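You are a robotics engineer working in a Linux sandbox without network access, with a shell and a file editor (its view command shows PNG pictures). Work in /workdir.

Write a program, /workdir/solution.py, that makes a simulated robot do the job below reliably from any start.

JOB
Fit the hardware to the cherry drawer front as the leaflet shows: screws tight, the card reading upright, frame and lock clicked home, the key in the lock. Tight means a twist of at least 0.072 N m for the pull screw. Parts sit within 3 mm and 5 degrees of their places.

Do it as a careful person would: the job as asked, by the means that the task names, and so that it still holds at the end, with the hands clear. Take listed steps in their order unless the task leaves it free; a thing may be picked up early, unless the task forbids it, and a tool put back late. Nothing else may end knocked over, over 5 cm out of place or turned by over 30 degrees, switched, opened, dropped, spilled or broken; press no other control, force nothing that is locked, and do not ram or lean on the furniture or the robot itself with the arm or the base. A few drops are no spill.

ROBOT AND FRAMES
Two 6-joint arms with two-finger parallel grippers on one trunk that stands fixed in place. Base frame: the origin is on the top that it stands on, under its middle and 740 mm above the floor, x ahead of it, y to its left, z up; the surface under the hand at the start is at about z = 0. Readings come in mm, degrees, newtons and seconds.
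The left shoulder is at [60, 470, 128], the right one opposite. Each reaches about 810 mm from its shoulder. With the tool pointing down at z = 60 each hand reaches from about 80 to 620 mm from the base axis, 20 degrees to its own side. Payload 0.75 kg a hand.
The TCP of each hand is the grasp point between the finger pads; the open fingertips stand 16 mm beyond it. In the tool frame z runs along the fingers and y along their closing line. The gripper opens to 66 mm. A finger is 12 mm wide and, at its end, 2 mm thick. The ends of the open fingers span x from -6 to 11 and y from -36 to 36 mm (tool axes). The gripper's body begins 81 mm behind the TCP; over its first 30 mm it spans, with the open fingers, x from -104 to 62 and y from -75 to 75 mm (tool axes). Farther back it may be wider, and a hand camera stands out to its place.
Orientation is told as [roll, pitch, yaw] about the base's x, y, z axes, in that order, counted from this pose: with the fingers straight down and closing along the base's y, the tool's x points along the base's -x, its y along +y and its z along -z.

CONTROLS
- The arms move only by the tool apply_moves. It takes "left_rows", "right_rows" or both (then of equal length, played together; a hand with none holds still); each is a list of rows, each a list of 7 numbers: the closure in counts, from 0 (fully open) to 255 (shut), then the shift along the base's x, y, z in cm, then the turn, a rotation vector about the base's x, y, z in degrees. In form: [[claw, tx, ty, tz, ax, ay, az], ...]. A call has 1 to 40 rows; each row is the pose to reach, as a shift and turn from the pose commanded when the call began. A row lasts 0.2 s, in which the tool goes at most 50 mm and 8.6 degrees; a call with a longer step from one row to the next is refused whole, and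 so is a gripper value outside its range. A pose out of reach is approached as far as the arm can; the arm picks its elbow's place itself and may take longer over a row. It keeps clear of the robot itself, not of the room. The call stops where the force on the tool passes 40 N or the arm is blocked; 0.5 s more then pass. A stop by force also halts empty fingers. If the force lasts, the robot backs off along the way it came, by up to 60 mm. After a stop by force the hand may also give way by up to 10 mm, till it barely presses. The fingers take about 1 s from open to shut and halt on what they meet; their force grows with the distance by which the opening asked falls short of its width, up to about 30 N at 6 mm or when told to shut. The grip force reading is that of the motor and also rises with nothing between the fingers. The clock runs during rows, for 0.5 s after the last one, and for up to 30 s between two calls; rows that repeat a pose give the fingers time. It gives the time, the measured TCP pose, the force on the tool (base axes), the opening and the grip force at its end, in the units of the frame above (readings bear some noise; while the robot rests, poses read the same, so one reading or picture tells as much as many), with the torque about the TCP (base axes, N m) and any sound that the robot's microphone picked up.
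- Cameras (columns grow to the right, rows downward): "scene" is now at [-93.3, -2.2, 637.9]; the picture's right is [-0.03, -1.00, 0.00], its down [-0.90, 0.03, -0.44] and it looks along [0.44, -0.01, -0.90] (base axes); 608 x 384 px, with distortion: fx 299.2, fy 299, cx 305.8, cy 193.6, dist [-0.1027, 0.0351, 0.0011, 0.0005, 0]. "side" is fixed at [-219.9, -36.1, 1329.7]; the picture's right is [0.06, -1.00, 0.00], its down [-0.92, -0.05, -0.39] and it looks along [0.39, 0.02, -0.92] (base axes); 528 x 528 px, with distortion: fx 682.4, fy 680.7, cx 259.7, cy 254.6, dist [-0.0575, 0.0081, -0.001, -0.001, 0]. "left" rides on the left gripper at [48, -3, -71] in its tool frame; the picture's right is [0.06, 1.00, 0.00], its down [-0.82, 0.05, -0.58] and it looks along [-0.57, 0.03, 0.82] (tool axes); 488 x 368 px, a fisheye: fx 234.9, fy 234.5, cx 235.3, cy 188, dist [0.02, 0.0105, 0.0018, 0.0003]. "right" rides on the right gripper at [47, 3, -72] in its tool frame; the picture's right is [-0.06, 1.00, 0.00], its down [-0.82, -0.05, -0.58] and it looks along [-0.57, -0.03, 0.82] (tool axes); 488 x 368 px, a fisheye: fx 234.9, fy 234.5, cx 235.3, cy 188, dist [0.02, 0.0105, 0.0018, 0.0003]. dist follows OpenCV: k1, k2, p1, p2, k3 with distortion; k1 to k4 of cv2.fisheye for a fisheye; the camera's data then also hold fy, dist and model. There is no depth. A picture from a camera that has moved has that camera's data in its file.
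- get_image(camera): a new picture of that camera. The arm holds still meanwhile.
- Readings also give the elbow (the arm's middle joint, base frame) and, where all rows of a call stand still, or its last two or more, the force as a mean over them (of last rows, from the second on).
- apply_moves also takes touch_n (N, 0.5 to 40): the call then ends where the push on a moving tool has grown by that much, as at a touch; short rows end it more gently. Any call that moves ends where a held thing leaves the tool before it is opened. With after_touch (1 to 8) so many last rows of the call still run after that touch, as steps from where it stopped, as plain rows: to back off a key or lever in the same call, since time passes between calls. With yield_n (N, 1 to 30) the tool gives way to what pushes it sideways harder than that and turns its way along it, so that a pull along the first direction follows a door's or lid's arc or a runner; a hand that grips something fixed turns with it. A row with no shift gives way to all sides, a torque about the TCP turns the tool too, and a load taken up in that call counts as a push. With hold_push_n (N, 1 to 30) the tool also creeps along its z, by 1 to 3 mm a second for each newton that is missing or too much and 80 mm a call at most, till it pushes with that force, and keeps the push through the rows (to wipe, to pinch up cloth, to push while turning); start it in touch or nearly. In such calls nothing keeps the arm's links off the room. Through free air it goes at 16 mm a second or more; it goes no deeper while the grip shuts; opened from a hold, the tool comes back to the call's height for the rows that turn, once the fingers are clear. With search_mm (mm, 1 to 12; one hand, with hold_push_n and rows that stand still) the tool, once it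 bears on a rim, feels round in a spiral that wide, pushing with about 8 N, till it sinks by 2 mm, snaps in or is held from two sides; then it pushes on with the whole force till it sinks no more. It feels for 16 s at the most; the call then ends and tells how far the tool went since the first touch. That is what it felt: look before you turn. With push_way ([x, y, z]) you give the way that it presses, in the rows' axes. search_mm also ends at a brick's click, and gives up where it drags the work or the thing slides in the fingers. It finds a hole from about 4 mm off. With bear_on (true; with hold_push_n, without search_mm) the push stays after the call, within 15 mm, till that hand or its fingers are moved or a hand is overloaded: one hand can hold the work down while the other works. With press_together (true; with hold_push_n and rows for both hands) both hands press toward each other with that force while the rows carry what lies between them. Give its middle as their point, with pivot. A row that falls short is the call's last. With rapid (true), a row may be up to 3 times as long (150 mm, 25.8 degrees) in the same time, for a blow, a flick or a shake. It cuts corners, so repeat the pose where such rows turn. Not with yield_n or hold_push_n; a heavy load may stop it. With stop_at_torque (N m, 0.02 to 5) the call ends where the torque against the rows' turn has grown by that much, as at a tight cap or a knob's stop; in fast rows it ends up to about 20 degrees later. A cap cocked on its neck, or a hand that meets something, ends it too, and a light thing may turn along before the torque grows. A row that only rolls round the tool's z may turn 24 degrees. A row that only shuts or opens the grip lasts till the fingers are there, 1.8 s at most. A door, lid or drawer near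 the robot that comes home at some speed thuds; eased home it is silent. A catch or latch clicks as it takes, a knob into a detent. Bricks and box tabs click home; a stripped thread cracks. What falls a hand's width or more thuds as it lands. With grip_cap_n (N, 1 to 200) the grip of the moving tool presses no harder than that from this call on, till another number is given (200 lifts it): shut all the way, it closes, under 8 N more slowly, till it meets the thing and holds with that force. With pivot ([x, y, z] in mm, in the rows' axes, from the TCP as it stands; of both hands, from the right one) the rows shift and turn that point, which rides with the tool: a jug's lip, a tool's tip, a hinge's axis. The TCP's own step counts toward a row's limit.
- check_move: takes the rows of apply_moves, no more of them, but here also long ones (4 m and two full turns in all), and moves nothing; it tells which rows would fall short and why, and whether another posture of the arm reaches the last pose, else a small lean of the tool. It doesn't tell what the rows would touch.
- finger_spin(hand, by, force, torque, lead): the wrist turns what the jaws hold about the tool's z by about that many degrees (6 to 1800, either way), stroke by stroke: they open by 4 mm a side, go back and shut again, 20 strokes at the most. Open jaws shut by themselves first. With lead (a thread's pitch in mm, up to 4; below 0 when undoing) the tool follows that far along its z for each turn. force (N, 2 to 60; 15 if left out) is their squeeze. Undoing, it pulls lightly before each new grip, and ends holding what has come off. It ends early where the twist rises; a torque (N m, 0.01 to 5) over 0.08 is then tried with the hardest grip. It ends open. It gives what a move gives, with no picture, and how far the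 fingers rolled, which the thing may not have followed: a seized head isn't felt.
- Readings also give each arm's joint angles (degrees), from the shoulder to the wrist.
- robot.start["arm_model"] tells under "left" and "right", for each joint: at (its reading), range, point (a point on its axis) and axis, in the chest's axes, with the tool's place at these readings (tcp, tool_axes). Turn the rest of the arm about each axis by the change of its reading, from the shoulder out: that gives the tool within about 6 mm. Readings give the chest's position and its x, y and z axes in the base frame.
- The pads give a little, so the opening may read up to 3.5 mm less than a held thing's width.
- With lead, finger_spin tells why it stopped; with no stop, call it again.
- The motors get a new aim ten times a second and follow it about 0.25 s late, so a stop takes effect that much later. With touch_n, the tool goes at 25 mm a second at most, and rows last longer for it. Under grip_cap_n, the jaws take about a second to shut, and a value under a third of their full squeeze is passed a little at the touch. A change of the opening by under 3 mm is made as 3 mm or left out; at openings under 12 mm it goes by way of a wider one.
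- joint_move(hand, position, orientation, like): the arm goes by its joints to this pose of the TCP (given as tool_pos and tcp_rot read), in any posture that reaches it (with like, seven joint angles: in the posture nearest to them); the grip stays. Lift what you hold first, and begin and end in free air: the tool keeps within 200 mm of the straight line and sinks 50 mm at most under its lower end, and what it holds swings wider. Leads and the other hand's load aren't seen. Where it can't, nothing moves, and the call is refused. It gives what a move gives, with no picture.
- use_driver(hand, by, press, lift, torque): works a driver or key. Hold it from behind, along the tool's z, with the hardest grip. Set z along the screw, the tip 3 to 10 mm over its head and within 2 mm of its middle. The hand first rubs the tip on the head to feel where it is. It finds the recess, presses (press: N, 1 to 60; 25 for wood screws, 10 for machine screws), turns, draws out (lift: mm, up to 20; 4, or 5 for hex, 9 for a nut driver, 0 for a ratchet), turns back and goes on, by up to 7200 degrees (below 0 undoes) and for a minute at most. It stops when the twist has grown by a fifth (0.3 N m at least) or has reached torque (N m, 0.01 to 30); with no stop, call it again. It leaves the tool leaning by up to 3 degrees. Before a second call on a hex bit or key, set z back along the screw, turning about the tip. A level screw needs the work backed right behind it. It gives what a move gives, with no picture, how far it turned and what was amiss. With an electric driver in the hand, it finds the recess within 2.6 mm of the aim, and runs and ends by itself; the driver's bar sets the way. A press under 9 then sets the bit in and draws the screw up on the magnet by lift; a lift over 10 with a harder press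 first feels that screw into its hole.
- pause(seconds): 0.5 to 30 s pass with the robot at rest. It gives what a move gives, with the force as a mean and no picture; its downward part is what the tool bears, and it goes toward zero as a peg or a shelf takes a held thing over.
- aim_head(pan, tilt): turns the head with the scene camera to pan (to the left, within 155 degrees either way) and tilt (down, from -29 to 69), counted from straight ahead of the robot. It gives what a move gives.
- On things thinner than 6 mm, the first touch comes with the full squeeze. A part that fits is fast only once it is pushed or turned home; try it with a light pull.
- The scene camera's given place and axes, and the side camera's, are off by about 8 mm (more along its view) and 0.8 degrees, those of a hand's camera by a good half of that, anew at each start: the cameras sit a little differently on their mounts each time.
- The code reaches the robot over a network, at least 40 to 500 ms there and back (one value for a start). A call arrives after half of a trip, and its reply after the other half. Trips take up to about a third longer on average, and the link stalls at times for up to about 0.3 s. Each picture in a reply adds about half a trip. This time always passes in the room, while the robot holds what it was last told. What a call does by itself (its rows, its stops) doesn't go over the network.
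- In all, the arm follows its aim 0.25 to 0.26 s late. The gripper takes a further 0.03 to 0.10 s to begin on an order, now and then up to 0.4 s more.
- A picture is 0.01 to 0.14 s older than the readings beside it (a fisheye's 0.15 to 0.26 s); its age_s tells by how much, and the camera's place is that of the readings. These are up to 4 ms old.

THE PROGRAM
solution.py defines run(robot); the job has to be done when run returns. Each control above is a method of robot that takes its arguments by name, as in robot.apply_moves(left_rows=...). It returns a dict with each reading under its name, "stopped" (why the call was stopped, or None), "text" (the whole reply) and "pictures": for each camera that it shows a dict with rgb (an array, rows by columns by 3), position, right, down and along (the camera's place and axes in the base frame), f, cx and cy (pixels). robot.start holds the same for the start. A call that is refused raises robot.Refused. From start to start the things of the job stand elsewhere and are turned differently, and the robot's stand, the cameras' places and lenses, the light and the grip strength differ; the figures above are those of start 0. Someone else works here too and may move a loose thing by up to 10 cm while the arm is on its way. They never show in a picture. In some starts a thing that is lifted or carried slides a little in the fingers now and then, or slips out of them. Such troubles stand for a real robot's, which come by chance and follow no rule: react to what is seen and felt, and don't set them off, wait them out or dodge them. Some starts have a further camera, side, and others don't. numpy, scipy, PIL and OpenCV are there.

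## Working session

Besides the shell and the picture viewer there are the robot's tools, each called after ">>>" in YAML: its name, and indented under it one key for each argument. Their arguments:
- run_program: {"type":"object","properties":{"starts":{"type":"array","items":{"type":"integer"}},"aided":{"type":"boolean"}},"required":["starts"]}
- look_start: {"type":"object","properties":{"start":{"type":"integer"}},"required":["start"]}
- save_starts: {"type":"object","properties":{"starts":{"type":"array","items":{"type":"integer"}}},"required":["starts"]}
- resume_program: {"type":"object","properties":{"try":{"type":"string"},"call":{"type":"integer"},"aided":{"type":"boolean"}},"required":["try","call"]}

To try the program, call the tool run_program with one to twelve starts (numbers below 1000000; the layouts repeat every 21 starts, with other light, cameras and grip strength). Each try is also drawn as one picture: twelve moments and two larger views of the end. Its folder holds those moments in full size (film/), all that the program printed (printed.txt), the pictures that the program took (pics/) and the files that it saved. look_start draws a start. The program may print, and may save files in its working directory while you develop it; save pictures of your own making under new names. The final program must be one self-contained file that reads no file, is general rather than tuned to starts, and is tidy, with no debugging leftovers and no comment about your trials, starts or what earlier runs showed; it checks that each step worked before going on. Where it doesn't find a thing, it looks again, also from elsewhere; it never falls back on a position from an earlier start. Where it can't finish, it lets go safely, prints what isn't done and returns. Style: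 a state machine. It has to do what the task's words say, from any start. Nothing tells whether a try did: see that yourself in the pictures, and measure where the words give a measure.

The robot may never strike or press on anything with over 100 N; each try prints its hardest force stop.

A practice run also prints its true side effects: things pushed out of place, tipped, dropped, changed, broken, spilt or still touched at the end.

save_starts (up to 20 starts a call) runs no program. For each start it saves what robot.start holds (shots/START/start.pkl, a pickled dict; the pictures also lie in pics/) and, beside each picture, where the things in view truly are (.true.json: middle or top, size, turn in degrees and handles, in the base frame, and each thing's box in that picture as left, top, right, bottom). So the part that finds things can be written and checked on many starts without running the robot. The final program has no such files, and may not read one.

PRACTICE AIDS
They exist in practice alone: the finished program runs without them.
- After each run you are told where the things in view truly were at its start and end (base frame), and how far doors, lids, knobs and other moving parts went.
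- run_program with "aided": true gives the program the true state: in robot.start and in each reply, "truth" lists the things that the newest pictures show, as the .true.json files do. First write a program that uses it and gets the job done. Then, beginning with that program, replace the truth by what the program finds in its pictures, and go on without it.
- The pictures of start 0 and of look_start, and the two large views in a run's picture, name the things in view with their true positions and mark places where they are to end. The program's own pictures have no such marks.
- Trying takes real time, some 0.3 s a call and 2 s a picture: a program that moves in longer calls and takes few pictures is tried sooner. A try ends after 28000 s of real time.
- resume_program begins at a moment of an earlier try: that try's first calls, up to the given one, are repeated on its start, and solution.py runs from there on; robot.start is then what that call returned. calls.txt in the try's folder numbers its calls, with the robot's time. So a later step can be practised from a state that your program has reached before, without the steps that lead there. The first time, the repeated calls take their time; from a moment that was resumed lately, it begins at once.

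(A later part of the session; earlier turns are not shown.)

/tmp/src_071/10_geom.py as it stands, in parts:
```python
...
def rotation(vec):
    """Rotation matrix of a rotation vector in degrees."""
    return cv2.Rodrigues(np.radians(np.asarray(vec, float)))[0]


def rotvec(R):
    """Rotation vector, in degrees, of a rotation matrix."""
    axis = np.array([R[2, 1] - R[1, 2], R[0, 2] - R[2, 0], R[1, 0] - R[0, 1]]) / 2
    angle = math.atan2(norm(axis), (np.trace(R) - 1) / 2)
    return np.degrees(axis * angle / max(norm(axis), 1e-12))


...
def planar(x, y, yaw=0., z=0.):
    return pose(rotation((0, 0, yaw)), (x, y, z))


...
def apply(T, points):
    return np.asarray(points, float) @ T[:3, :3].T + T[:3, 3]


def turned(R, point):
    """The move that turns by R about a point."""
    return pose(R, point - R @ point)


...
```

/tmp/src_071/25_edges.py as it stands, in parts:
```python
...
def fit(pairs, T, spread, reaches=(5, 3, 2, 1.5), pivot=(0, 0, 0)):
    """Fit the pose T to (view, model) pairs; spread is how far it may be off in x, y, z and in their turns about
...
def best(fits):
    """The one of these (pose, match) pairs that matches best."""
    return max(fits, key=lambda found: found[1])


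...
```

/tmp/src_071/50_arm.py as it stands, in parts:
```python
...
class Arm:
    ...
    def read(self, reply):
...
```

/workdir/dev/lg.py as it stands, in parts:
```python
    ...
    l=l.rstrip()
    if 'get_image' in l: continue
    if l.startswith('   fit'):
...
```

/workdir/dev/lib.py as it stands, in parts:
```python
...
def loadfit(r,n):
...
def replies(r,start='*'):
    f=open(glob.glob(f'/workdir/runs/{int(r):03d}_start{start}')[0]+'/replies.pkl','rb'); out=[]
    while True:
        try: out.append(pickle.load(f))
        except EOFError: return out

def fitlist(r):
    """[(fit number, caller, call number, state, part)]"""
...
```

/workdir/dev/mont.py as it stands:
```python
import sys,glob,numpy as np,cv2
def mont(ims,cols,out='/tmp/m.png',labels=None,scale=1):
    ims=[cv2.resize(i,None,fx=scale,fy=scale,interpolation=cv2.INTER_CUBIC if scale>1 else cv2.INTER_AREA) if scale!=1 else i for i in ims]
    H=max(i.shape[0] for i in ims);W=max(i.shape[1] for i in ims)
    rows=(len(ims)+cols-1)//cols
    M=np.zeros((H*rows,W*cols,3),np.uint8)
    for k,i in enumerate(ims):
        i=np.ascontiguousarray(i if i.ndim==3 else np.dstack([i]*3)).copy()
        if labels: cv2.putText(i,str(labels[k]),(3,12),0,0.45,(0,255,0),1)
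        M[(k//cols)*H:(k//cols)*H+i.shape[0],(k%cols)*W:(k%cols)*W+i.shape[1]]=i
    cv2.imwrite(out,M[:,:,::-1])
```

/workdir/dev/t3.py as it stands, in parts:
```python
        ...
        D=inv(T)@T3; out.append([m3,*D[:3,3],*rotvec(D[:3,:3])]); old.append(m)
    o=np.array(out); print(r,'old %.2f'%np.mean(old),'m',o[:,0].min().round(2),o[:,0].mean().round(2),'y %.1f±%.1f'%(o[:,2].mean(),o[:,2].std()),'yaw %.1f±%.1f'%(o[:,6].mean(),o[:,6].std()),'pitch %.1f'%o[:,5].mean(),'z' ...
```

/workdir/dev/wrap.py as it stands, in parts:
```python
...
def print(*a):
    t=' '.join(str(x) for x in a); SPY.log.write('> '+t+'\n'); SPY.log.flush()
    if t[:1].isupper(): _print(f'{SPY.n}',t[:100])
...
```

>>> run_program:
  starts: [71,66]
  aided: true

```text
start 71: the program ran to its end; ended at 319 s after 219 calls; force stops 0; side effects: none; picture: runs/072_start71/film.png
truly, at the start (base frame, mm): cherry drawer front middle [236.0, -57.0, 10.0], turned -114.0 degrees; pull backplate middle [249.0, 285.0, 26.0], turned -62.0 degrees; drawer pull middle [351.0, 339.0, 31.0], turned -62.0 degrees; label card middle [263.0, -351.0, 31.0], turned -91.0 degrees; lock ring middle [197.0, 257.0, 26.0], turned -62.0 degrees; drawer key middle [226.0, 204.0, 25.0], turned -62.0 degrees; pull screw middle [141.0, -298.0, 32.0], turned -93.0 degrees; pull screw middle [181.0, -300.0, 32.0], turned -93.0 degrees; card frame middle [303.0, 313.0, 16.0], turned -62.0 degrees; drawer lock middle [169.0, 310.0, 16.0], turned -62.0 degrees; electric cross screwdriver middle [447.0, -277.0, 159.0], turned -84.0 degrees; hardware board middle [272.0, 297.0, 14.0], turned -62.0 degrees; way bar (green end pushed in: it drives in; red: o middle [442.0, -277.0,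 108.0], slid to 5.0 (shut -5.0, open 5.0); electric cross screwdriver shaft middle [448.0, -277.0, 55.0], turned to -0.0 degrees (shut 0.0, open 360.0); screw block middle [161.0, -299.0, 15.0], turned -93.0 degrees; tool block middle [453.0, -319.0, 35.0], turned -84.0 degrees
truly, at the end (base frame, mm): cherry drawer front middle [259.0, -7.0, 10.0], turned 3.0 degrees; pull backplate middle [260.0, -41.0, 21.0], turned 3.0 degrees; drawer pull middle [261.0, -41.0, 37.0], turned 3.0 degrees; label card middle [263.0, -351.0, 31.0], turned -91.0 degrees; lock ring middle [197.0, 257.0, 26.0], turned -62.0 degrees; drawer key middle [226.0, 204.0, 25.0], turned -62.0 degrees; pull screw middle [321.0, -38.0, 24.0], turned 33.0 degrees; card frame middle [303.0, 313.0, 16.0], turned -62.0 degrees; drawer lock middle [168.0, 310.0, 16.0], turned -62.0 degrees; way bar (green end pushed in: it drives in; red: o middle [442.0, -277.0, 108.0], slid to 5.0 (shut -5.0, open 5.0); electric cross screwdriver middle [447.0, -277.0, 159.0], turned -84.0 degrees; tool block middle [453.0, -319.0, 35.0], turned -84.0 degrees; screw block middle [158.0, -302.0, 15.0], turned -92.0 degrees; card rest middle [263.0, -351.0, 15.0], turned -91.0 degrees; hardware board middle [272.0, 297.0, 14.0], turned -62.0 degrees; cross screwdriver middle [457.0, -360.0, 101.0], turned -84.0 degrees
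truly, parts that move: way bar (green end pushed in: it drives in; red: o slides from -5 (shut) to 5 (open) mm: 5 at the start, 5 to 5 on the way, 5 at the end; electric cross screwdriver shaft turns from 0 (shut) to 360 (open) degrees: -0 at the start, -0 to -0 on the way, -0 at the end
219 Not done: tightening, card, frame, ring, lock, key

start 66: the program ran to its end; ended at 411 s after 248 calls; force stops 0; side effects: none; picture: runs/072_start66/film.png
truly, at the start (base frame, mm): cherry drawer front middle [288.0, -52.0, 10.0], turned -87.0 degrees; pull backplate middle [198.0, 244.0, 26.0], turned -82.0 degrees; drawer pull middle [313.0, 261.0, 31.0], turned -82.0 degrees; label card middle [312.0, -425.0, 31.0], turned -101.0 degrees; lock ring middle [140.0, 235.0, 26.0], turned -82.0 degrees; drawer key middle [150.0, 176.0, 25.0], turned -82.0 degrees; pull screw middle [343.0, -302.0, 32.0], turned -79.0 degrees; pull screw middle [382.0, -295.0, 32.0], turned -79.0 degrees; card frame middle [259.0, 253.0, 16.0], turned -82.0 degrees; drawer lock middle [131.0, 295.0, 16.0], turned -82.0 degrees; electric cross screwdriver middle [467.0, -298.0, 159.0], turned -80.0 degrees; way bar (green end pushed in: it drives in; red: o middle [463.0, -299.0, 108.0], slid to 5.0 (shut -5.0, open 5.0); hardware board middle [224.0, 248.0, 14.0], turned -82.0 degrees; screw block middle [363.0, -298.0, 15.0], turned -79.0 degrees; electric cross screwdriver shaft middle [468.0, -298.0, 55.0], turned to -0.0 degrees (shut 0.0, open 360.0); tool block middle [476.0, -340.0, 35.0], turned -80.0 degrees
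truly, at the end (base frame, mm): cherry drawer front middle [270.0, -18.0, 10.0], turned 7.0 degrees; pull backplate middle [274.0, -52.0, 21.0], turned 7.0 degrees; drawer pull middle [273.0, -52.0, 40.0], turned 8.0 degrees; label card middle [312.0, -425.0, 31.0], turned -101.0 degrees; lock ring middle [140.0, 235.0, 26.0], turned -82.0 degrees; drawer key middle [150.0, 176.0, 25.0], turned -82.0 degrees; pull screw middle [343.0, -302.0, 32.0], turned -79.0 degrees; pull screw middle [382.0, -295.0, 32.0], turned -79.0 degrees; card frame middle [259.0, 253.0, 16.0], turned -82.0 degrees; drawer lock middle [131.0, 295.0, 16.0], turned -82.0 degrees; card rest middle [312.0, -425.0, 15.0], turned -101.0 degrees; cross screwdriver middle [483.0, -380.0, 101.0], turned -80.0 degrees; electric cross screwdriver middle [467.0, -298.0, 159.0], turned -80.0 degrees; way bar (green end pushed in: it drives in; red: o middle [463.0, -299.0, 108.0], slid to 5.0 (shut -5.0, open 5.0); screw block middle [363.0, -298.0, 15.0], turned -79.0 degrees; hardware board middle [224.0, 248.0, 14.0], turned -82.0 degrees
truly, parts that move: way bar (green end pushed in: it drives in; red: o slides from -5 (shut) to 5 (open) mm: 5 at the start, 5 to 5 on the way, 5 at the end; electric cross screwdriver shaft turns from 0 (shut) to 360 (open) degrees: -0 at the start, -0 to -0 on the way, -0 at the end
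180 Trouble in check: the pull lies beside its place
194 Trouble in seek: the pull is nowhere to be seen
197 Trouble in check: the pull lies beside its place
211 Trouble in seek: the pull is nowhere to be seen
215 Trouble in check: the pull lies beside its place
229 Trouble in seek: the pull is nowhere to be seen
232 Trouble in check: the pull lies beside its place
246 Trouble in seek: the pull is nowhere to be seen
248 Not done: pull, near screw, far screw, tightening, card, frame, ring, lock, key
```

```bash
cd /workdir; python3 dev/lg.py 072 start=66 part="(lift|carry|insert|let_go|check) pull" to=181 held=1 | sed 's/^.*> /> /' | cut -c1-100 | awk '/held/{h=$0;next} /off/{print $0, "|", h; next} {print}' | head -60; python3 - <<'E'
exec(open('/workdir/dev/lib.py').read())
last=None
for n,k,kw,o in replies('072','66'):
    if k=='get_image' and 70<n<182:
        d={t['name']:t for t in o['truth']}
        f=d.get('cherry drawer front'); p=d.get('drawer pull'); q=d.get('pull backplate')
        if f and p and q:
            F=planar(*f['centre'][:2],f['yaw']); print(n,'front',f['centre'],f['yaw'],'pull',apply(inv(F),p['centre'])-(0,-34,36),p['yaw'],p['tilt'],'plate',apply(inv(F),q['centre'])-(0,-34,20),q['yaw'])
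E
```

```text
##### /072_start66
=== lift pull @83 t=142.8
=== carry pull @88 t=149.2
> off [ 0.9 0.6 52.1 0.4 -0.6 0.5] | > held [0.1 0.2 0.1] [ 0.9 -0.4 -0.2] 0.8
> off [-0.7 0.5 17.9 -0.1 0.6 -0.1] | > held [0.2 0.0 0.3 ] [ 0.5 -0.4 -0.5 ] 0.6
=== insert pull @92 t=156.0
> off [ 0.0 0.5 8.5 1.1 0.4 -0.0] | > held [0.1 0.3 1.1] [ 1.2 0.0 -0.5] 0.7
> off [ 0.1 -0.1 9.2 1.3 0.3 -0.0] | > held [0.1 0.5 1.1] [ 1.5 0.0 -0.4] 0.8
> off [0.0 0.1 7.9 1.2 0.8 0.1] | > held [0.0 0.7 0.6] [ 1.6 0.4 -0.2] 0.6
> off [-0.3 -0.5 4.8 0.9 0.6 0.0] | > held [0.0 0.7 0.6] [ 1.6 0.4 -0.2] 0.4
> off [-0.4 -2.1 5.7 -1.0 0.6 0.0] | > held [-0.2 -0.3 1.7 ] [ 0.2 0.5 -0.2] 0.5
> off [-0.4 -2.1 9.5 -0.6 0.7 -0.1] | > held [0. 0. 0.] [0. 0. 0.] 0.4
> off [ 0.5 0.3 6.4 0.3 0.3 -0.0] | > held [ 0.1 0.3 -0.5] [ 0.5 -0.4 -0.1 ] 0.5
> off [-0.1 0.1 6.0 0.0 1.1 -0.0] | > held [-0. 0.1 -0.8] [ 0.2 0.1 -0.1] 0.5
> off [-0.1 0.1 7.7 0.0 0.5 0.1] | > held [ 0.1 0.2 -0.4] [ 0.3 -0.2 0.1 ] 0.5
> off [ 0.0 -0.1 5.8 1. 0.8 -0.0] | > held [-0.0 0.9 -0.1] [ 1.5 0.0 -0.1] 0.5
> off [ 0.2 -1.6 6. -0.8 0.9 0.0] | > held [0.0 0.0 0.1] [ 0.1 0.2 -0.0] 0.5
> off [ 0.3 -1.6 10.7 -0.9 0.8 0.0] | > held [ 0.1 -0.1 -0.2] [-0.4 -0.2 -0.0] 0.5
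> off [ 0.6 0.4 8.1 -0.1 0.6 0.1] | > held [ 0.0 -0.0 -0.4] [ 0.0 -0.5 0.0] 0.5
> off [ 0.2 0.2 8.2 -0.2 0.6 0.1] | > held [ 0.0 -0.0 -0.4] [ 0.0 -0.5 0.0] 0.4
> off [ 0.6 0.3 5.8 -0.0 0.7 -0.0] | > held [ 0.2 0.1 -0.3] [ 0.4 -0.4 -0.1] 0.5
> off [ 0.5 -0.2 6.1 -0.6 0.6 -0. ] | > held [ 0.2 0.1 -0.0] [ 0.2 -0.3 -0.0] 0.5
> off [ 0.7 -0.6 11.3 -0.4 0.7 0.0] | > held [-0. 0. 0.] [-0. 0. -0.] 0.4
> off [-0.3 0.5 6.3 -0.2 0.9 0.2 ] | > held [-0.0 -0.1 0.2] [-0.0 0.2 0.2] 0.5
> off [ 0.1 0.1 8.3 0.3 0.3 -0.1] | > held [ 0.2 0.2 -0.2] [ 0.5 -0.4 -0.0] 0.5
> off [ 0.0 -0.1 6.2 -0.2 1.2 0.1] | > held [-0.1 0.0 0.4 ] [0.2 0.5 0.1] 0.6
> off [ 0.3 0.1 5.4 0.1 0.0 -0.2] | > held [ 0.1 0.5 -0.2] [ 1. -0.5 -0.2] 0.5
> off [ 0.3 0.2 9.2 2. -0.3 -0.9] | > held [-0. 0.9 -1.2] [ 1.4 -0.4 -0.6] 0.6
> off [-0.5 -0.5 9.5 -0.8 0.0 -0.1] | > held [ 0.5 0.6 -0.0] [ 0.3 -0.7 -0.6] 0.6
> off [-0.6 -0.1 7.7 -0.7 0.4 -0.0] | > held [ 0.5 0.7 -0.5] [ 0.5 -0.4 -0.6] 0.7
> off [0.0 0.4 7.9 0.8 0.2 0.3] | > held [ 0.5 1.2 -0.6] [ 2.0 -0.5 -0.2] 0.7
> off [-0.8 -0.9 8.3 -0.6 0.4 -0.0] | > held [ 0.4 0.8 -0.7] [ 0.8 -0.3 -0.5] 0.6
> off [ 0.2 -0. 9.1 -0.5 0.0 -0.0] | > held [ 0.5 0.7 -0.2] [ 0.7 -0.7 -0.6] 0.7
> off [ 0.3 -0.1 5.1 0.3 -0.0 0.2] | > held [ 0.5 1.0 -0.2] [ 1.8 -0.8 -0.4] 0.7
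> off [ 0.1 0.3 2.9 0.7 -1.9 0.6] | > held [ 1.4 1.4 -0. ] [ 2.3 -2.5 0.0] 0.7
> off [-0.0 -0.2 2.9 -0.6 -1.7 0.3] | > held [1.2 1.0 0.0] [ 1.4 -2.3 -0.2] 0.7
=== let_go pull @176 t=255.1
=== check pull @179 t=260.2
> lies [-0.0 1. 1.4 -0.0 -0.0 1.4] 0.8
> truth [270. -54. 79.] [('drawer pull' [273.0 -52.0 40.0] 8.0 3)]
> Trouble in check: the pull lies beside its place
72 front [270.0, -18.0, 10.0] 7.0 pull [ 76.68 305.68  -5.  ] -82.0 0 plate [-0.17 -0.23  1.  ] 7.0
74 front [270.0, -18.0, 10.0] 7.0 pull [ 76.68 305.68  -5.  ] -82.0 0 plate [-0.17 -0.23  1.  ] 7.0
76 front [270.0, -18.0, 10.0] 7.0 pull [ 76.68 305.68  -5.  ] -82.0 0 plate [-0.17 -0.23  1.  ] 7.0
82 front [270.0, -18.0, 10.0] 7.0 pull [ 76.68 305.68  -5.  ] -82.0 0 plate [-0.17 -0.23  1.  ] 7.0
86 front [270.0, -18.0, 10.0] 7.0 pull [ 76.68 305.68   9.  ] -82.0 1 plate [-0.17 -0.23  1.  ] 7.0
88 front [270.0, -18.0, 10.0] 7.0 pull [ 76.92 307.67  46.  ] -82.0 2 plate [-0.17 -0.23  1.  ] 7.0
90 front [270.0, -18.0, 10.0] 7.0 pull [ 0.82 -0.36 52.  ] 7.0 1 plate [-0.17 -0.23  1.  ] 7.0
92 front [270.0, -18.0, 10.0] 7.0 pull [-1.04  0.88 19.  ] 7.0 1 plate [-0.17 -0.23  1.  ] 7.0
95 front [270.0, -18.0, 10.0] 7.0 pull [-0.17 -0.23  9.  ] 7.0 2 plate [-0.17 -0.23  1.  ] 7.0
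99 front [270.0, -18.0, 10.0] 7.0 pull [-0.17 -0.23 10.  ] 7.0 2 plate [-0.17 -0.23  1.  ] 7.0
103 front [270.0, -18.0, 10.0] 7.0 pull [-0.17 -0.23  9.  ] 7.0 2 plate [-0.17 -0.23  1.  ] 7.0
105 front [270.0, -18.0, 10.0] 7.0 pull [-1.17 -0.11  6.  ] 7.0 5 plate [-0.17 -0.23  1.  ] 7.0
107 front [270.0, -18.0, 10.0] 7.0 pull [-0.3  -1.23  6.  ] 7.0 5 plate [-0.17 -0.23  1.  ] 7.0
109 front [270.0, -18.0, 10.0] 7.0 pull [-0.3  -1.23 10.  ] 7.0 5 plate [-0.17 -0.23  1.  ] 7.0
113 front [270.0, -18.0, 10.0] 7.0 pull [0.07 1.75 7.  ] 7.0 5 plate [-0.17 -0.23  1.  ] 7.0
117 front [270.0, -18.0, 10.0] 7.0 pull [-0.05  0.76  7.  ] 7.0 5 plate [-0.17 -0.23  1.  ] 7.0
121 front [270.0, -18.0, 10.0] 7.0 pull [-0.05  0.76  9.  ] 7.0 5 plate [-0.17 -0.23  1.  ] 7.0
123 front [270.0, -18.0, 10.0] 7.0 pull [-0.17 -0.23  7.  ] 7.0 5 plate [-0.17 -0.23  1.  ] 7.0
125 front [270.0, -18.0, 10.0] 7.0 pull [-0.17 -0.23  6.  ] 7.0 5 plate [-0.17 -0.23  1.  ] 7.0
127 front [270.0, -18.0, 10.0] 7.0 pull [-0.17 -0.23 12.  ] 7.0 5 plate [-0.17 -0.23  1.  ] 7.0
131 front [270.0, -18.0, 10.0] 7.0 pull [0.07 1.75 9.  ] 7.0 6 plate [-0.17 -0.23  1.  ] 7.0
134 front [270.0, -18.0, 10.0] 7.0 pull [0.07 1.75 9.  ] 7.0 6 plate [-0.17 -0.23  1.  ] 7.0
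136 front [270.0, -18.0, 10.0] 7.0 pull [0.07 1.75 7.  ] 7.0 5 plate [-0.17 -0.23  1.  ] 7.0
138 front [270.0, -18.0, 10.0] 7.0 pull [-0.05  0.76  7.  ] 7.0 5 plate [-0.17 -0.23  1.  ] 7.0
140 front [270.0, -18.0, 10.0] 7.0 pull [-0.05  0.76 12.  ] 7.0 5 plate [-0.17 -0.23  1.  ] 7.0
144 front [270.0, -18.0, 10.0] 7.0 pull [-0.92  1.87  7.  ] 7.0 5 plate [-0.17 -0.23  1.  ] 7.0
148 front [270.0, -18.0, 10.0] 7.0 pull [-0.05  0.76  9.  ] 7.0 5 plate [-0.17 -0.23  1.  ] 7.0
150 front [270.0, -18.0, 10.0] 7.0 pull [-0.05  0.76  7.  ] 7.0 5 plate [-0.17 -0.23  1.  ] 7.0
152 front [270.0, -18.0, 10.0] 7.0 pull [-0.05  0.76  7.  ] 7.0 5 plate [-0.17 -0.23  1.  ] 7.0
154 front [270.0, -18.0, 10.0] 7.0 pull [-0.17 -0.23 11.  ] 7.0 5 plate [-0.17 -0.23  1.  ] 7.0
158 front [270.0, -18.0, 10.0] 7.0 pull [-1.17 -0.11 10.  ] 8.0 3 plate [-0.17 -0.23  1.  ] 7.0
162 front [270.0, -18.0, 10.0] 7.0 pull [-1.17 -0.11  9.  ] 8.0 3 plate [-0.17 -0.23  1.  ] 7.0
164 front [270.0, -18.0, 10.0] 7.0 pull [-0.17 -0.23  9.  ] 8.0 3 plate [-0.17 -0.23  1.  ] 7.0
168 front [270.0, -18.0, 10.0] 7.0 pull [-1.29 -1.1  10.  ] 8.0 3 plate [-0.17 -0.23  1.  ] 7.0
170 front [270.0, -18.0, 10.0] 7.0 pull [-0.17 -0.23 10.  ] 8.0 3 plate [-0.17 -0.23  1.  ] 7.0
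172 front [270.0, -18.0, 10.0] 7.0 pull [-0.17 -0.23  6.  ] 8.0 3 plate [-0.17 -0.23  1.  ] 7.0
174 front [270.0, -18.0, 10.0] 7.0 pull [-1.17 -0.11  4.  ] 8.0 3 plate [-0.17 -0.23  1.  ] 7.0
176 front [270.0, -18.0, 10.0] 7.0 pull [-1.17 -0.11  4.  ] 8.0 3 plate [-0.17 -0.23  1.  ] 7.0
180 front [270.0, -18.0, 10.0] 7.0 pull [-1.17 -0.11  4.  ] 8.0 3 plate [-0.17 -0.23  1.  ] 7.0
```

```bash
cd /workdir; sed -n 56,80p dev/lib.py; cat > /tmp/a.py <<'E'
exec(open('/workdir/dev/lib.py').read())
import re
def go(r,every=1):
    L=[f for f in fitlist(r) if f[1]=='feel' and 'pull' in f[4]][::3]
    R={n:o for n,k,kw,o in replies(*r.split('.'))}
    for f in L[::every]:
        pairs,T,spread,T2,m=loadfit(r,f[0]); t=[t for t in R[f[2]]['truth'] if t['name']=='drawer pull']
        out=[]
        for sp in ((.4,.7,3,4,1,1),):
            fs=[fit(pairs,T@turned(rotation((a,0,0)),(-8,0,30.5)),sp,pivot=(-8,0,30.5)) for a in (0,-4,4)]
            T3,m3=best(fs); d=inv(T)@T3
            out.append(f'{rotvec(d[:3,:3])} bar {apply(d,(-8,0,30.5))-(-8,0,30.5)} m {[round(x[1],2) for x in fs]} tilt {np.degrees(np.arccos(T3[2,2])):.1f}')
        print(f[0],f[2],'old %.2f'%m,'true tilt',t[0]['tilt'] if t else None,*out)
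go('072.66',2); go('071.62',3); go('071.72',3)
E
python3 /tmp/a.py
```

```text
    """[(fit number, caller, call number, state, part)]"""
    import re
    out=[]; n=0; st=pt=''
    for l in open(rundir(r)+'/log.txt'):
        m=re.match(r'(\d+) ',l)
        if m: n=int(m[1])
        m=re.match(r'=== (\S+) (.*) after',l)
        if m: st,pt=m[1],m[2]
        m=re.match(r'   fit(\d+) (\S+)',l)
        if m: out.append((int(m[1]),m[2],n,st,pt))
    return out
def truths(r):
    a,b=str(r).split('.'); return {n:o.get('truth') or [] for n,k,kw,o in replies(a,b)}
72 86 old 0.82 true tilt 1 [ 1.13 -0.42 -0.04] bar [-0.12 -0.2   0.61] m [0.79, 0.82, 0.82] tilt 0.8
78 90 old 0.79 true tilt 1 [ 0.95 -1.04 -0.34] bar [-0.28 -0.29  0.08] m [0.85, 0.85, 0.81] tilt 0.5
87 95 old 0.72 true tilt 2 [ 2.02  0.09 -0.26] bar [ 0.17 -0.32  0.85] m [0.77, 0.52, 0.77] tilt 2.0
97 103 old 0.69 true tilt 2 [ 2.25  0.48 -0.02] bar [ 0.33 -0.19 -0.56] m [0.71, 0.45, 0.71] tilt 2.1
107 107 old 0.54 true tilt 5 [ 5.68  0.17 -0.35] bar [ 0.17 -0.42  0.84] m [0.56, 0.59, 0.87] tilt 4.6
117 113 old 0.53 true tilt 5 [ 5.07 -0.32 -0.1 ] bar [ 0.12 -0.   -0.52] m [0.63, 0.55, 0.87] tilt 4.9
127 121 old 0.53 true tilt 5 [ 5.52 -0.22  0.18] bar [ 0.19 -0.03  0.44] m [0.54, 0.64, 0.77] tilt 5.4
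137 125 old 0.56 true tilt 5 [ 5.6  -0.23 -0.08] bar [ 0.29 -0.   -0.17] m [0.68, 0.71, 0.97] tilt 4.7
147 131 old 0.53 true tilt 6 [ 5.9  -0.81  0.13] bar [-0.03 -0.11 -0.6 ] m [0.53, 0.65, 0.83] tilt 5.7
157 136 old 0.51 true tilt 5 [ 5.2  -0.75 -0.1 ] bar [ 0.06 -0.03 -0.19] m [0.82, 0.58, 0.82] tilt 4.6
167 140 old 0.46 true tilt 5 [ 5.2  -0.51  0.08] bar [-0.12 -0.03 -0.18] m [0.77, 0.48, 0.77] tilt 4.6
177 148 old 0.51 true tilt 5 [ 5.01 -0.45  0.05] bar [-0.01 -0.12 -0.51] m [0.82, 0.5, 0.82] tilt 4.8
187 152 old 0.54 true tilt 5 [ 4.79 -0.29 -0.13] bar [ 0.   -0.05 -0.57] m [0.88, 0.47, 0.88] tilt 4.0
197 158 old 0.66 true tilt 3 [ 3.27 -0.75  0.27] bar [0.21 0.   1.16] m [0.83, 0.47, 0.81] tilt 2.1
207 164 old 0.65 true tilt 3 [ 3.43 -0.76  0.23] bar [ 0.19 -0.09  0.43] m [0.79, 0.46, 0.81] tilt 2.1
217 170 old 0.72 true tilt 3 [ 3.11 -0.73  0.12] bar [ 0.17 -0.01  0.4 ] m [0.84, 0.49, 0.84] tilt 1.8
227 174 old 0.78 true tilt 3 [ 3.25 -2.35  0.44] bar [ 0.29  0.06 -0.03] m [0.82, 0.59, 0.88] tilt 2.3
62 80 old 0.91 true tilt 2 [-0.35 -0.22  0.07] bar [-0.39 -0.06  0.01] m [0.91, 0.91, 0.92] tilt 2.1
72 86 old 0.89 true tilt 2 [0.34 0.49 0.35] bar [ 0.11 -0.12 -0.41] m [0.89, 0.89, 0.89] tilt 1.1
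87 96 old 0.79 true tilt 1 [0.66 0.86 0.53] bar [ 0.13 -0.09  0.19] m [0.79, 0.79, 0.79] tilt 0.5
102 104 old 0.86 true tilt 1 [0.8  0.84 0.58] bar [ 0.14 -0.1   0.03] m [0.82, 0.83, 0.83] tilt 0.8
117 114 old 0.84 true tilt 1 [0.8  0.25 0.63] bar [-0.07 -0.07  0.84] m [0.84, 0.84, 0.83] tilt 0.8
84 112 old 0.81 true tilt 2 [-0.79 -0.26  0.01] bar [ 0.29 -0.07  0.01] m [0.81, 0.79, 0.82] tilt 2.4
94 118 old 0.82 true tilt 0 [-0.49 -0.03  0.09] bar [0.5  0.   0.01] m [0.82, 0.81, 0.81] tilt 0.4
109 128 old 0.86 true tilt 0 [-0.61  0.17  0.12] bar [0.55 0.04 0.73] m [0.85, 0.86, 0.86] tilt 0.1
124 136 old 0.93 true tilt 0 [-0.22  0.8   0.27] bar [ 0.62  0.08 -0.27] m [0.9, 0.92, 0.92] tilt 0.5
```

```bash
cd /workdir && wc -l src/*.py && cat src/45_parts.py
```

```text
   62 src/10_geom.py
   66 src/20_camera.py
  142 src/25_edges.py
   70 src/30_survey.py
   56 src/40_models.py
  147 src/45_parts.py
  307 src/50_arm.py
   48 src/60_turn.py
  738 src/70_job.py
 1636 total


def grasp(x, z, yaw=0, lean=0):
    """A hand pose with the fingertips at (x, 0, z), leaning toward its camera's side."""
    return planar(x, 0, yaw, z) @ pose(rotation((0, -lean, 0)) @ DOWN) @ shift(z=-TIP)


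def sides(profile, colour):
    """The outline of a round upright thing as seen from -x; the profile lists (r0, z0, r1, z1, points)."""
    return np.vstack([line(*((0, s * r0, z0), (0, s * r1, z1))[::-s], count, colour)
                      for r0, z0, r1, z1, count in profile for s in (-1, 1)])


def strip(x0, x1, half, z, colour, side=BOTH):
    """The two long edges of a level strip."""
    return np.vstack([line(*((x0, s * half, z), (x1, s * half, z))[::-s], 10, colour, side) for s in (-1, 1)])


def drum(*rings):
    """Corners of a round body with these (radius, height) rings."""
    return np.vstack([circle(0, 0, z, r, 12, ANY, span=(-15, 345))[:, :3] for r, z in rings])


@dataclass
class Part:
    """A piece of hardware. Its frame lies in the middle of the face that it rests on when fitted."""
    stand: str                  # what it is kept on
    rest: np.ndarray            # its pose there
    home: np.ndarray            # its pose on the front
    entry: float                # how far it goes into its hole or recess
    width: float                # between the fingertips
    grasps: list                # hand poses, each with what it costs
    body: np.ndarray            # corners of its hull
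    edges: np.ndarray           # what shows of it from above
    turn: float = .4            # how far it may be turned as it enters
    shank: np.ndarray = None    # what shows of it in the hand, if that differs
    hole: np.ndarray = None     # the opening in another part that it goes into, in its own frame
    swivel: tuple = (.7, .7, 2)     # how far it may turn in the fingers
    period: int = 180           # the least turn that leaves it the same
    slack: float = 2.5          # how far from its place it may seem to lie

    def __post_init__(self):
        self.shank = self.edges if self.shank is None else self.shank
        self.flat = self.entry < 3      # whether it just lies in a shallow recess
        self.long = self.body[:, 0].max() > 30      # whether its tilt shows in its edges
        self.lying = (4, 4, 5, 6, 4, 4) if self.long else (4, 4, 5, .5, .5, 4)      # how far off it may be if loose


def screw(side):
    return Part('screws', shift(0, 20 * side, 21), planar(SCREW_X * side, PULL_ROW, 90 + 90 * side, FOOT - 13), 13, 8.8,
                [(grasp(0, 11 + lean / 12, 0, lean), lean / 2) for lean in (10, 20, 30)],
                drum((2.5, 0), (4.4, 18), (4.4, 22)),
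                np.vstack([circle(0, 0, 21.2, 4.2, 24, NOT_BRASS, BOTH, (-115, 115)), circle(0, 0, 22, 2.7, 10, DARK)]),
                180,
                np.vstack([sides([(2.5, 1, 2.5, 10, 10)], STEEL), circle(0, 0, .3, 2.25, 10, BLUE, BOTH, (115, 245)),
                           circle(0, 0, 22, 2.65, 16, DARK)]),
                circle(0, 0, 13, 3.2, 28, DARK), (4, 4, .01), 15, 4)


LOCK_FACE = np.vstack([circle(0, 0, 0, 10.67, 28, ANY), rectangle(0, 0, 0, 7.45, 2.4, (6, 3), DARK)])
PARTS = {
    'plate': Part('board', shift(0, -26, 24), shift(0, PULL_ROW, TOP - .4), .4, 28, [(grasp(-16, -5), 0)],
                  box((-75, 75), (-14, 14), (0, 3)),
                  np.vstack([rectangle(0, 0, 3, 149.7, 27.8, (30, 8), ANY, INSIDE)]
                            + [circle(s * SCREW_X, 0, 3, 5.5, 14, ANY) for s in (-1, 1)])),
    'pull': Part('board', shift(0, 90, 16), shift(0, PULL_ROW, FOOT - 4), 6, 9.5, [(grasp(-8, 9), 0)],
                 box((-70, 70), (-9, 9), (-6, 36)),
                 np.vstack([circle(-SCREW_X, 0, 4, 3.4, 14, DARK), line((-69.8, 8.5, 4), (-69.8, -8.5, 4), 8, BRASS),
                            line((41.6, -2.5, 30), (41.6, 2.5, 30), 6, BRASS), strip(-69, -46, 8.85, 4, BRASS, INSIDE),
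                            strip(-32, -18, 5.35, 30.5, BRASS), strip(12, 34, 5.35, 30.5, BRASS)]),
                 swivel=(.7, 1, 2)),
    'near screw': screw(-1),
    'far screw': screw(1),
    'card': Part('card', shift(z=30), shift(0, CARD_ROW, TOP - 2.5), 2.5, 38,
                 [(grasp(x, abs(lean) / 12 - 6, yaw, lean), max(-lean, 1.5 * lean) / 2 + abs(x) / 4)
                  for x in spaced(30, 10) for yaw in (0, 180) for lean in spaced(30, 10)],
                 box((-38, 38), (-19, 19), (0, 2)),
                 np.vstack([line((-38, -19, 2), (38, -19, 2), 20, BRIGHT, INSIDE),
                            line((38, 8.4, 2), (-38, 8.4, 2), 20, PALE),
                            line((38, -19, 2), (38, 8, 2), 10, BRIGHT, INSIDE),
                            line((-38, 8, 2), (-38, -19, 2), 10, BRIGHT, INSIDE)]), .3, period=360),
    'frame': Part('board', shift(0, 35, 16), shift(0, CARD_ROW, TOP), 7, 48, [(grasp(0, .8), 0)],
                  box((-52, 52), (-24, 24), (-7, 6)),
                  np.vstack([rectangle(0, 0, 5.4, 102.7, 47.4, (22, 12), ANY, INSIDE),
                             rectangle(0, 0, 5.4, 72, 32.4, (14, 8), ANY, OUTSIDE)])),
    'ring': Part('board', shift(0, -85, 24), shift(LOCK_X, CARD_ROW, TOP - 1.4), 1.4, 30, [(grasp(0, -4.5), 0)],
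                 drum((15, 0), (15, 4)),
                 np.vstack([circle(0, 0, 4, 14.95, 36, BRASS, INSIDE), circle(0, 0, 0, 14.95, 36, BRASS, OUTSIDE),
                            circle(0, 0, 4, 9.9, 24, NOT_BRASS, OUTSIDE)]),
                 180, period=15),
    'lock': Part('board', shift(-60, -85, 22), shift(LOCK_X, CARD_ROW, TOP + 2.6), 18, 24, [(grasp(0, -4), 0)],
                 drum((10, -18), (12.5, 0), (12.5, 6)),
                 moved(shift(z=6), LOCK_FACE), 1.5, swivel=(.7, .7, 12)),
    'key': Part('board', shift(60, -85, 3), shift(LOCK_X, CARD_ROW, TOP + 8.6 - 18), 18, 6, [(grasp(0, 25, 0, 20), 0)],
                np.vstack([box((-3.5, 3.5), (-1, 1), (0,)), box((-11, 11), (-3, 3), (30, 44))]),
                np.vstack([rectangle(0, 0, 43.2, 17.8, 5.9, (10, 5), DARK, INSIDE),
                           rectangle(0, 0, 24, 17.8, 5.9, (10, 5), DARK, OUTSIDE)]), 1.5,
                np.vstack([moved(shift(-3.5), sides([(1, 3, 1, 14, 8)], BRASS)),
                           line((-3.5, .5, 1.5), (-3.5, -.5, 1.5), 5, BRASS)]), moved(shift(z=18), LOCK_FACE)),
}
STEPS = ['plate', 'pull', 'near screw', 'far screw', 'tightening', 'card', 'frame', 'ring', 'lock', 'key']
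CARD_GRIP = 6       # newtons; a harder grip buckles it
SNAP_SPAN = {'frame': 38, 'lock': 9}        # opening of the fingers that press these parts home


def quartered(*parts):
    return np.vstack([moved(planar(0, 0, yaw), part) for yaw in (0, 90, 180, 270) for part in parts])


# The electric screwdriver's frame lies in the tip of its bit.
DRIVER_REST, DRIVER_GRASP = shift(z=6), pose(rotation((0, 0, 90)) @ DOWN, (0, 0, 164))
DRIVER_WIDTH, DRIVER_WEIGHT = 42, 3.4
DRIVER_CROSS = quartered(line((1.25, -1.25, 220), (5.25, -1.25, 220), 3, PALE),
                         line((5.25, -1.25, 220), (5.25, 1.25, 220), 2, PALE),
                         line((5.25, 1.25, 220), (1.25, 1.25, 220), 3, PALE))
DRIVER_CAP = np.vstack([DRIVER_CROSS, quartered(line((20.75, -16, 216.6), (20.75, 16, 216.6), 10, RED, INSIDE))])
DRIVER_FACE = np.vstack([line(*((s * 20, -19.6, z), (s * 20, -19.6, z + 55))[::s], 14, RED)
                         for s in (-1, 1) for z in (101, 156)]
                        + [line((x, -18.4, 98), (x + 7, -18.4, 98), 5, RED) for x in (-12, 5)])
DRIVER_BIT = sides([(1.2, 1.5, 3.1, 8, 6), (3.25, 10, 3.25, 45, 20), (3.25, 45, 3.25, 84, 10),
                    (7.5, 87.5, 14.5, 94.5, 8)], ANY)
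DRIVER_BODIES = box((-21, 21), (-21, 21), (86, 220)), box((-5, 5), (-32, 0), (96, 108))
SEATED, DRIVEN = FOOT + 6.3, FOOT + 1.2     # heights of the bit in a standing screw and in a tight one

# Balls (x, y, z, radius) that hold the two screwdrivers and the upper edges of their stand, in its frame.
UPRIGHTS = np.array([(0, 0, z, 26) for z in range(100, 225, 20)] + [(84, 0, z, 16) for z in range(110, 195, 20)]
                    + [(x, y, 62, 10) for x in np.linspace(-45, 129, 12) for y in (-27, 0, 27)])


def block_edges(x, w, h, z, counts):
    """A wooden block's outline: its top's far edges and its foot's near ones."""
    return np.vstack([rectangle(x, 0, z, w, h, counts, WARM, INSIDE), rectangle(x, 0, 0, w, h, counts, WARM, OUTSIDE)])


STANDS = {'board': rectangle(0, 0, 16, 190, 240, (26, 32), (.4, 0, -.6, 0), INSIDE),
          'screws': block_edges(0, 50, 80, 30, (14, 18)),
          'card': block_edges(0, 80, 60, 22, (14, 12)),
          'driver': block_edges(42, 190, 70, 70, (30, 12))}


def stand_edges(stand, gone=()):
    """A stand's outline and those of the parts that are still on it. The key leans in its hole, so it is left out."""
    found = [moved(part.rest, part.edges) for name, part in PARTS.items()
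             if part.stand == stand and name not in (*gone, 'key')]
    if stand == 'board' and 'plate' in gone:
        found.append(moved(PARTS['plate'].rest, rectangle(0, 0, 0, 100.4, 16.3, (20, 4), BRIGHT)))
    return np.vstack([STANDS[stand]] + found)
```

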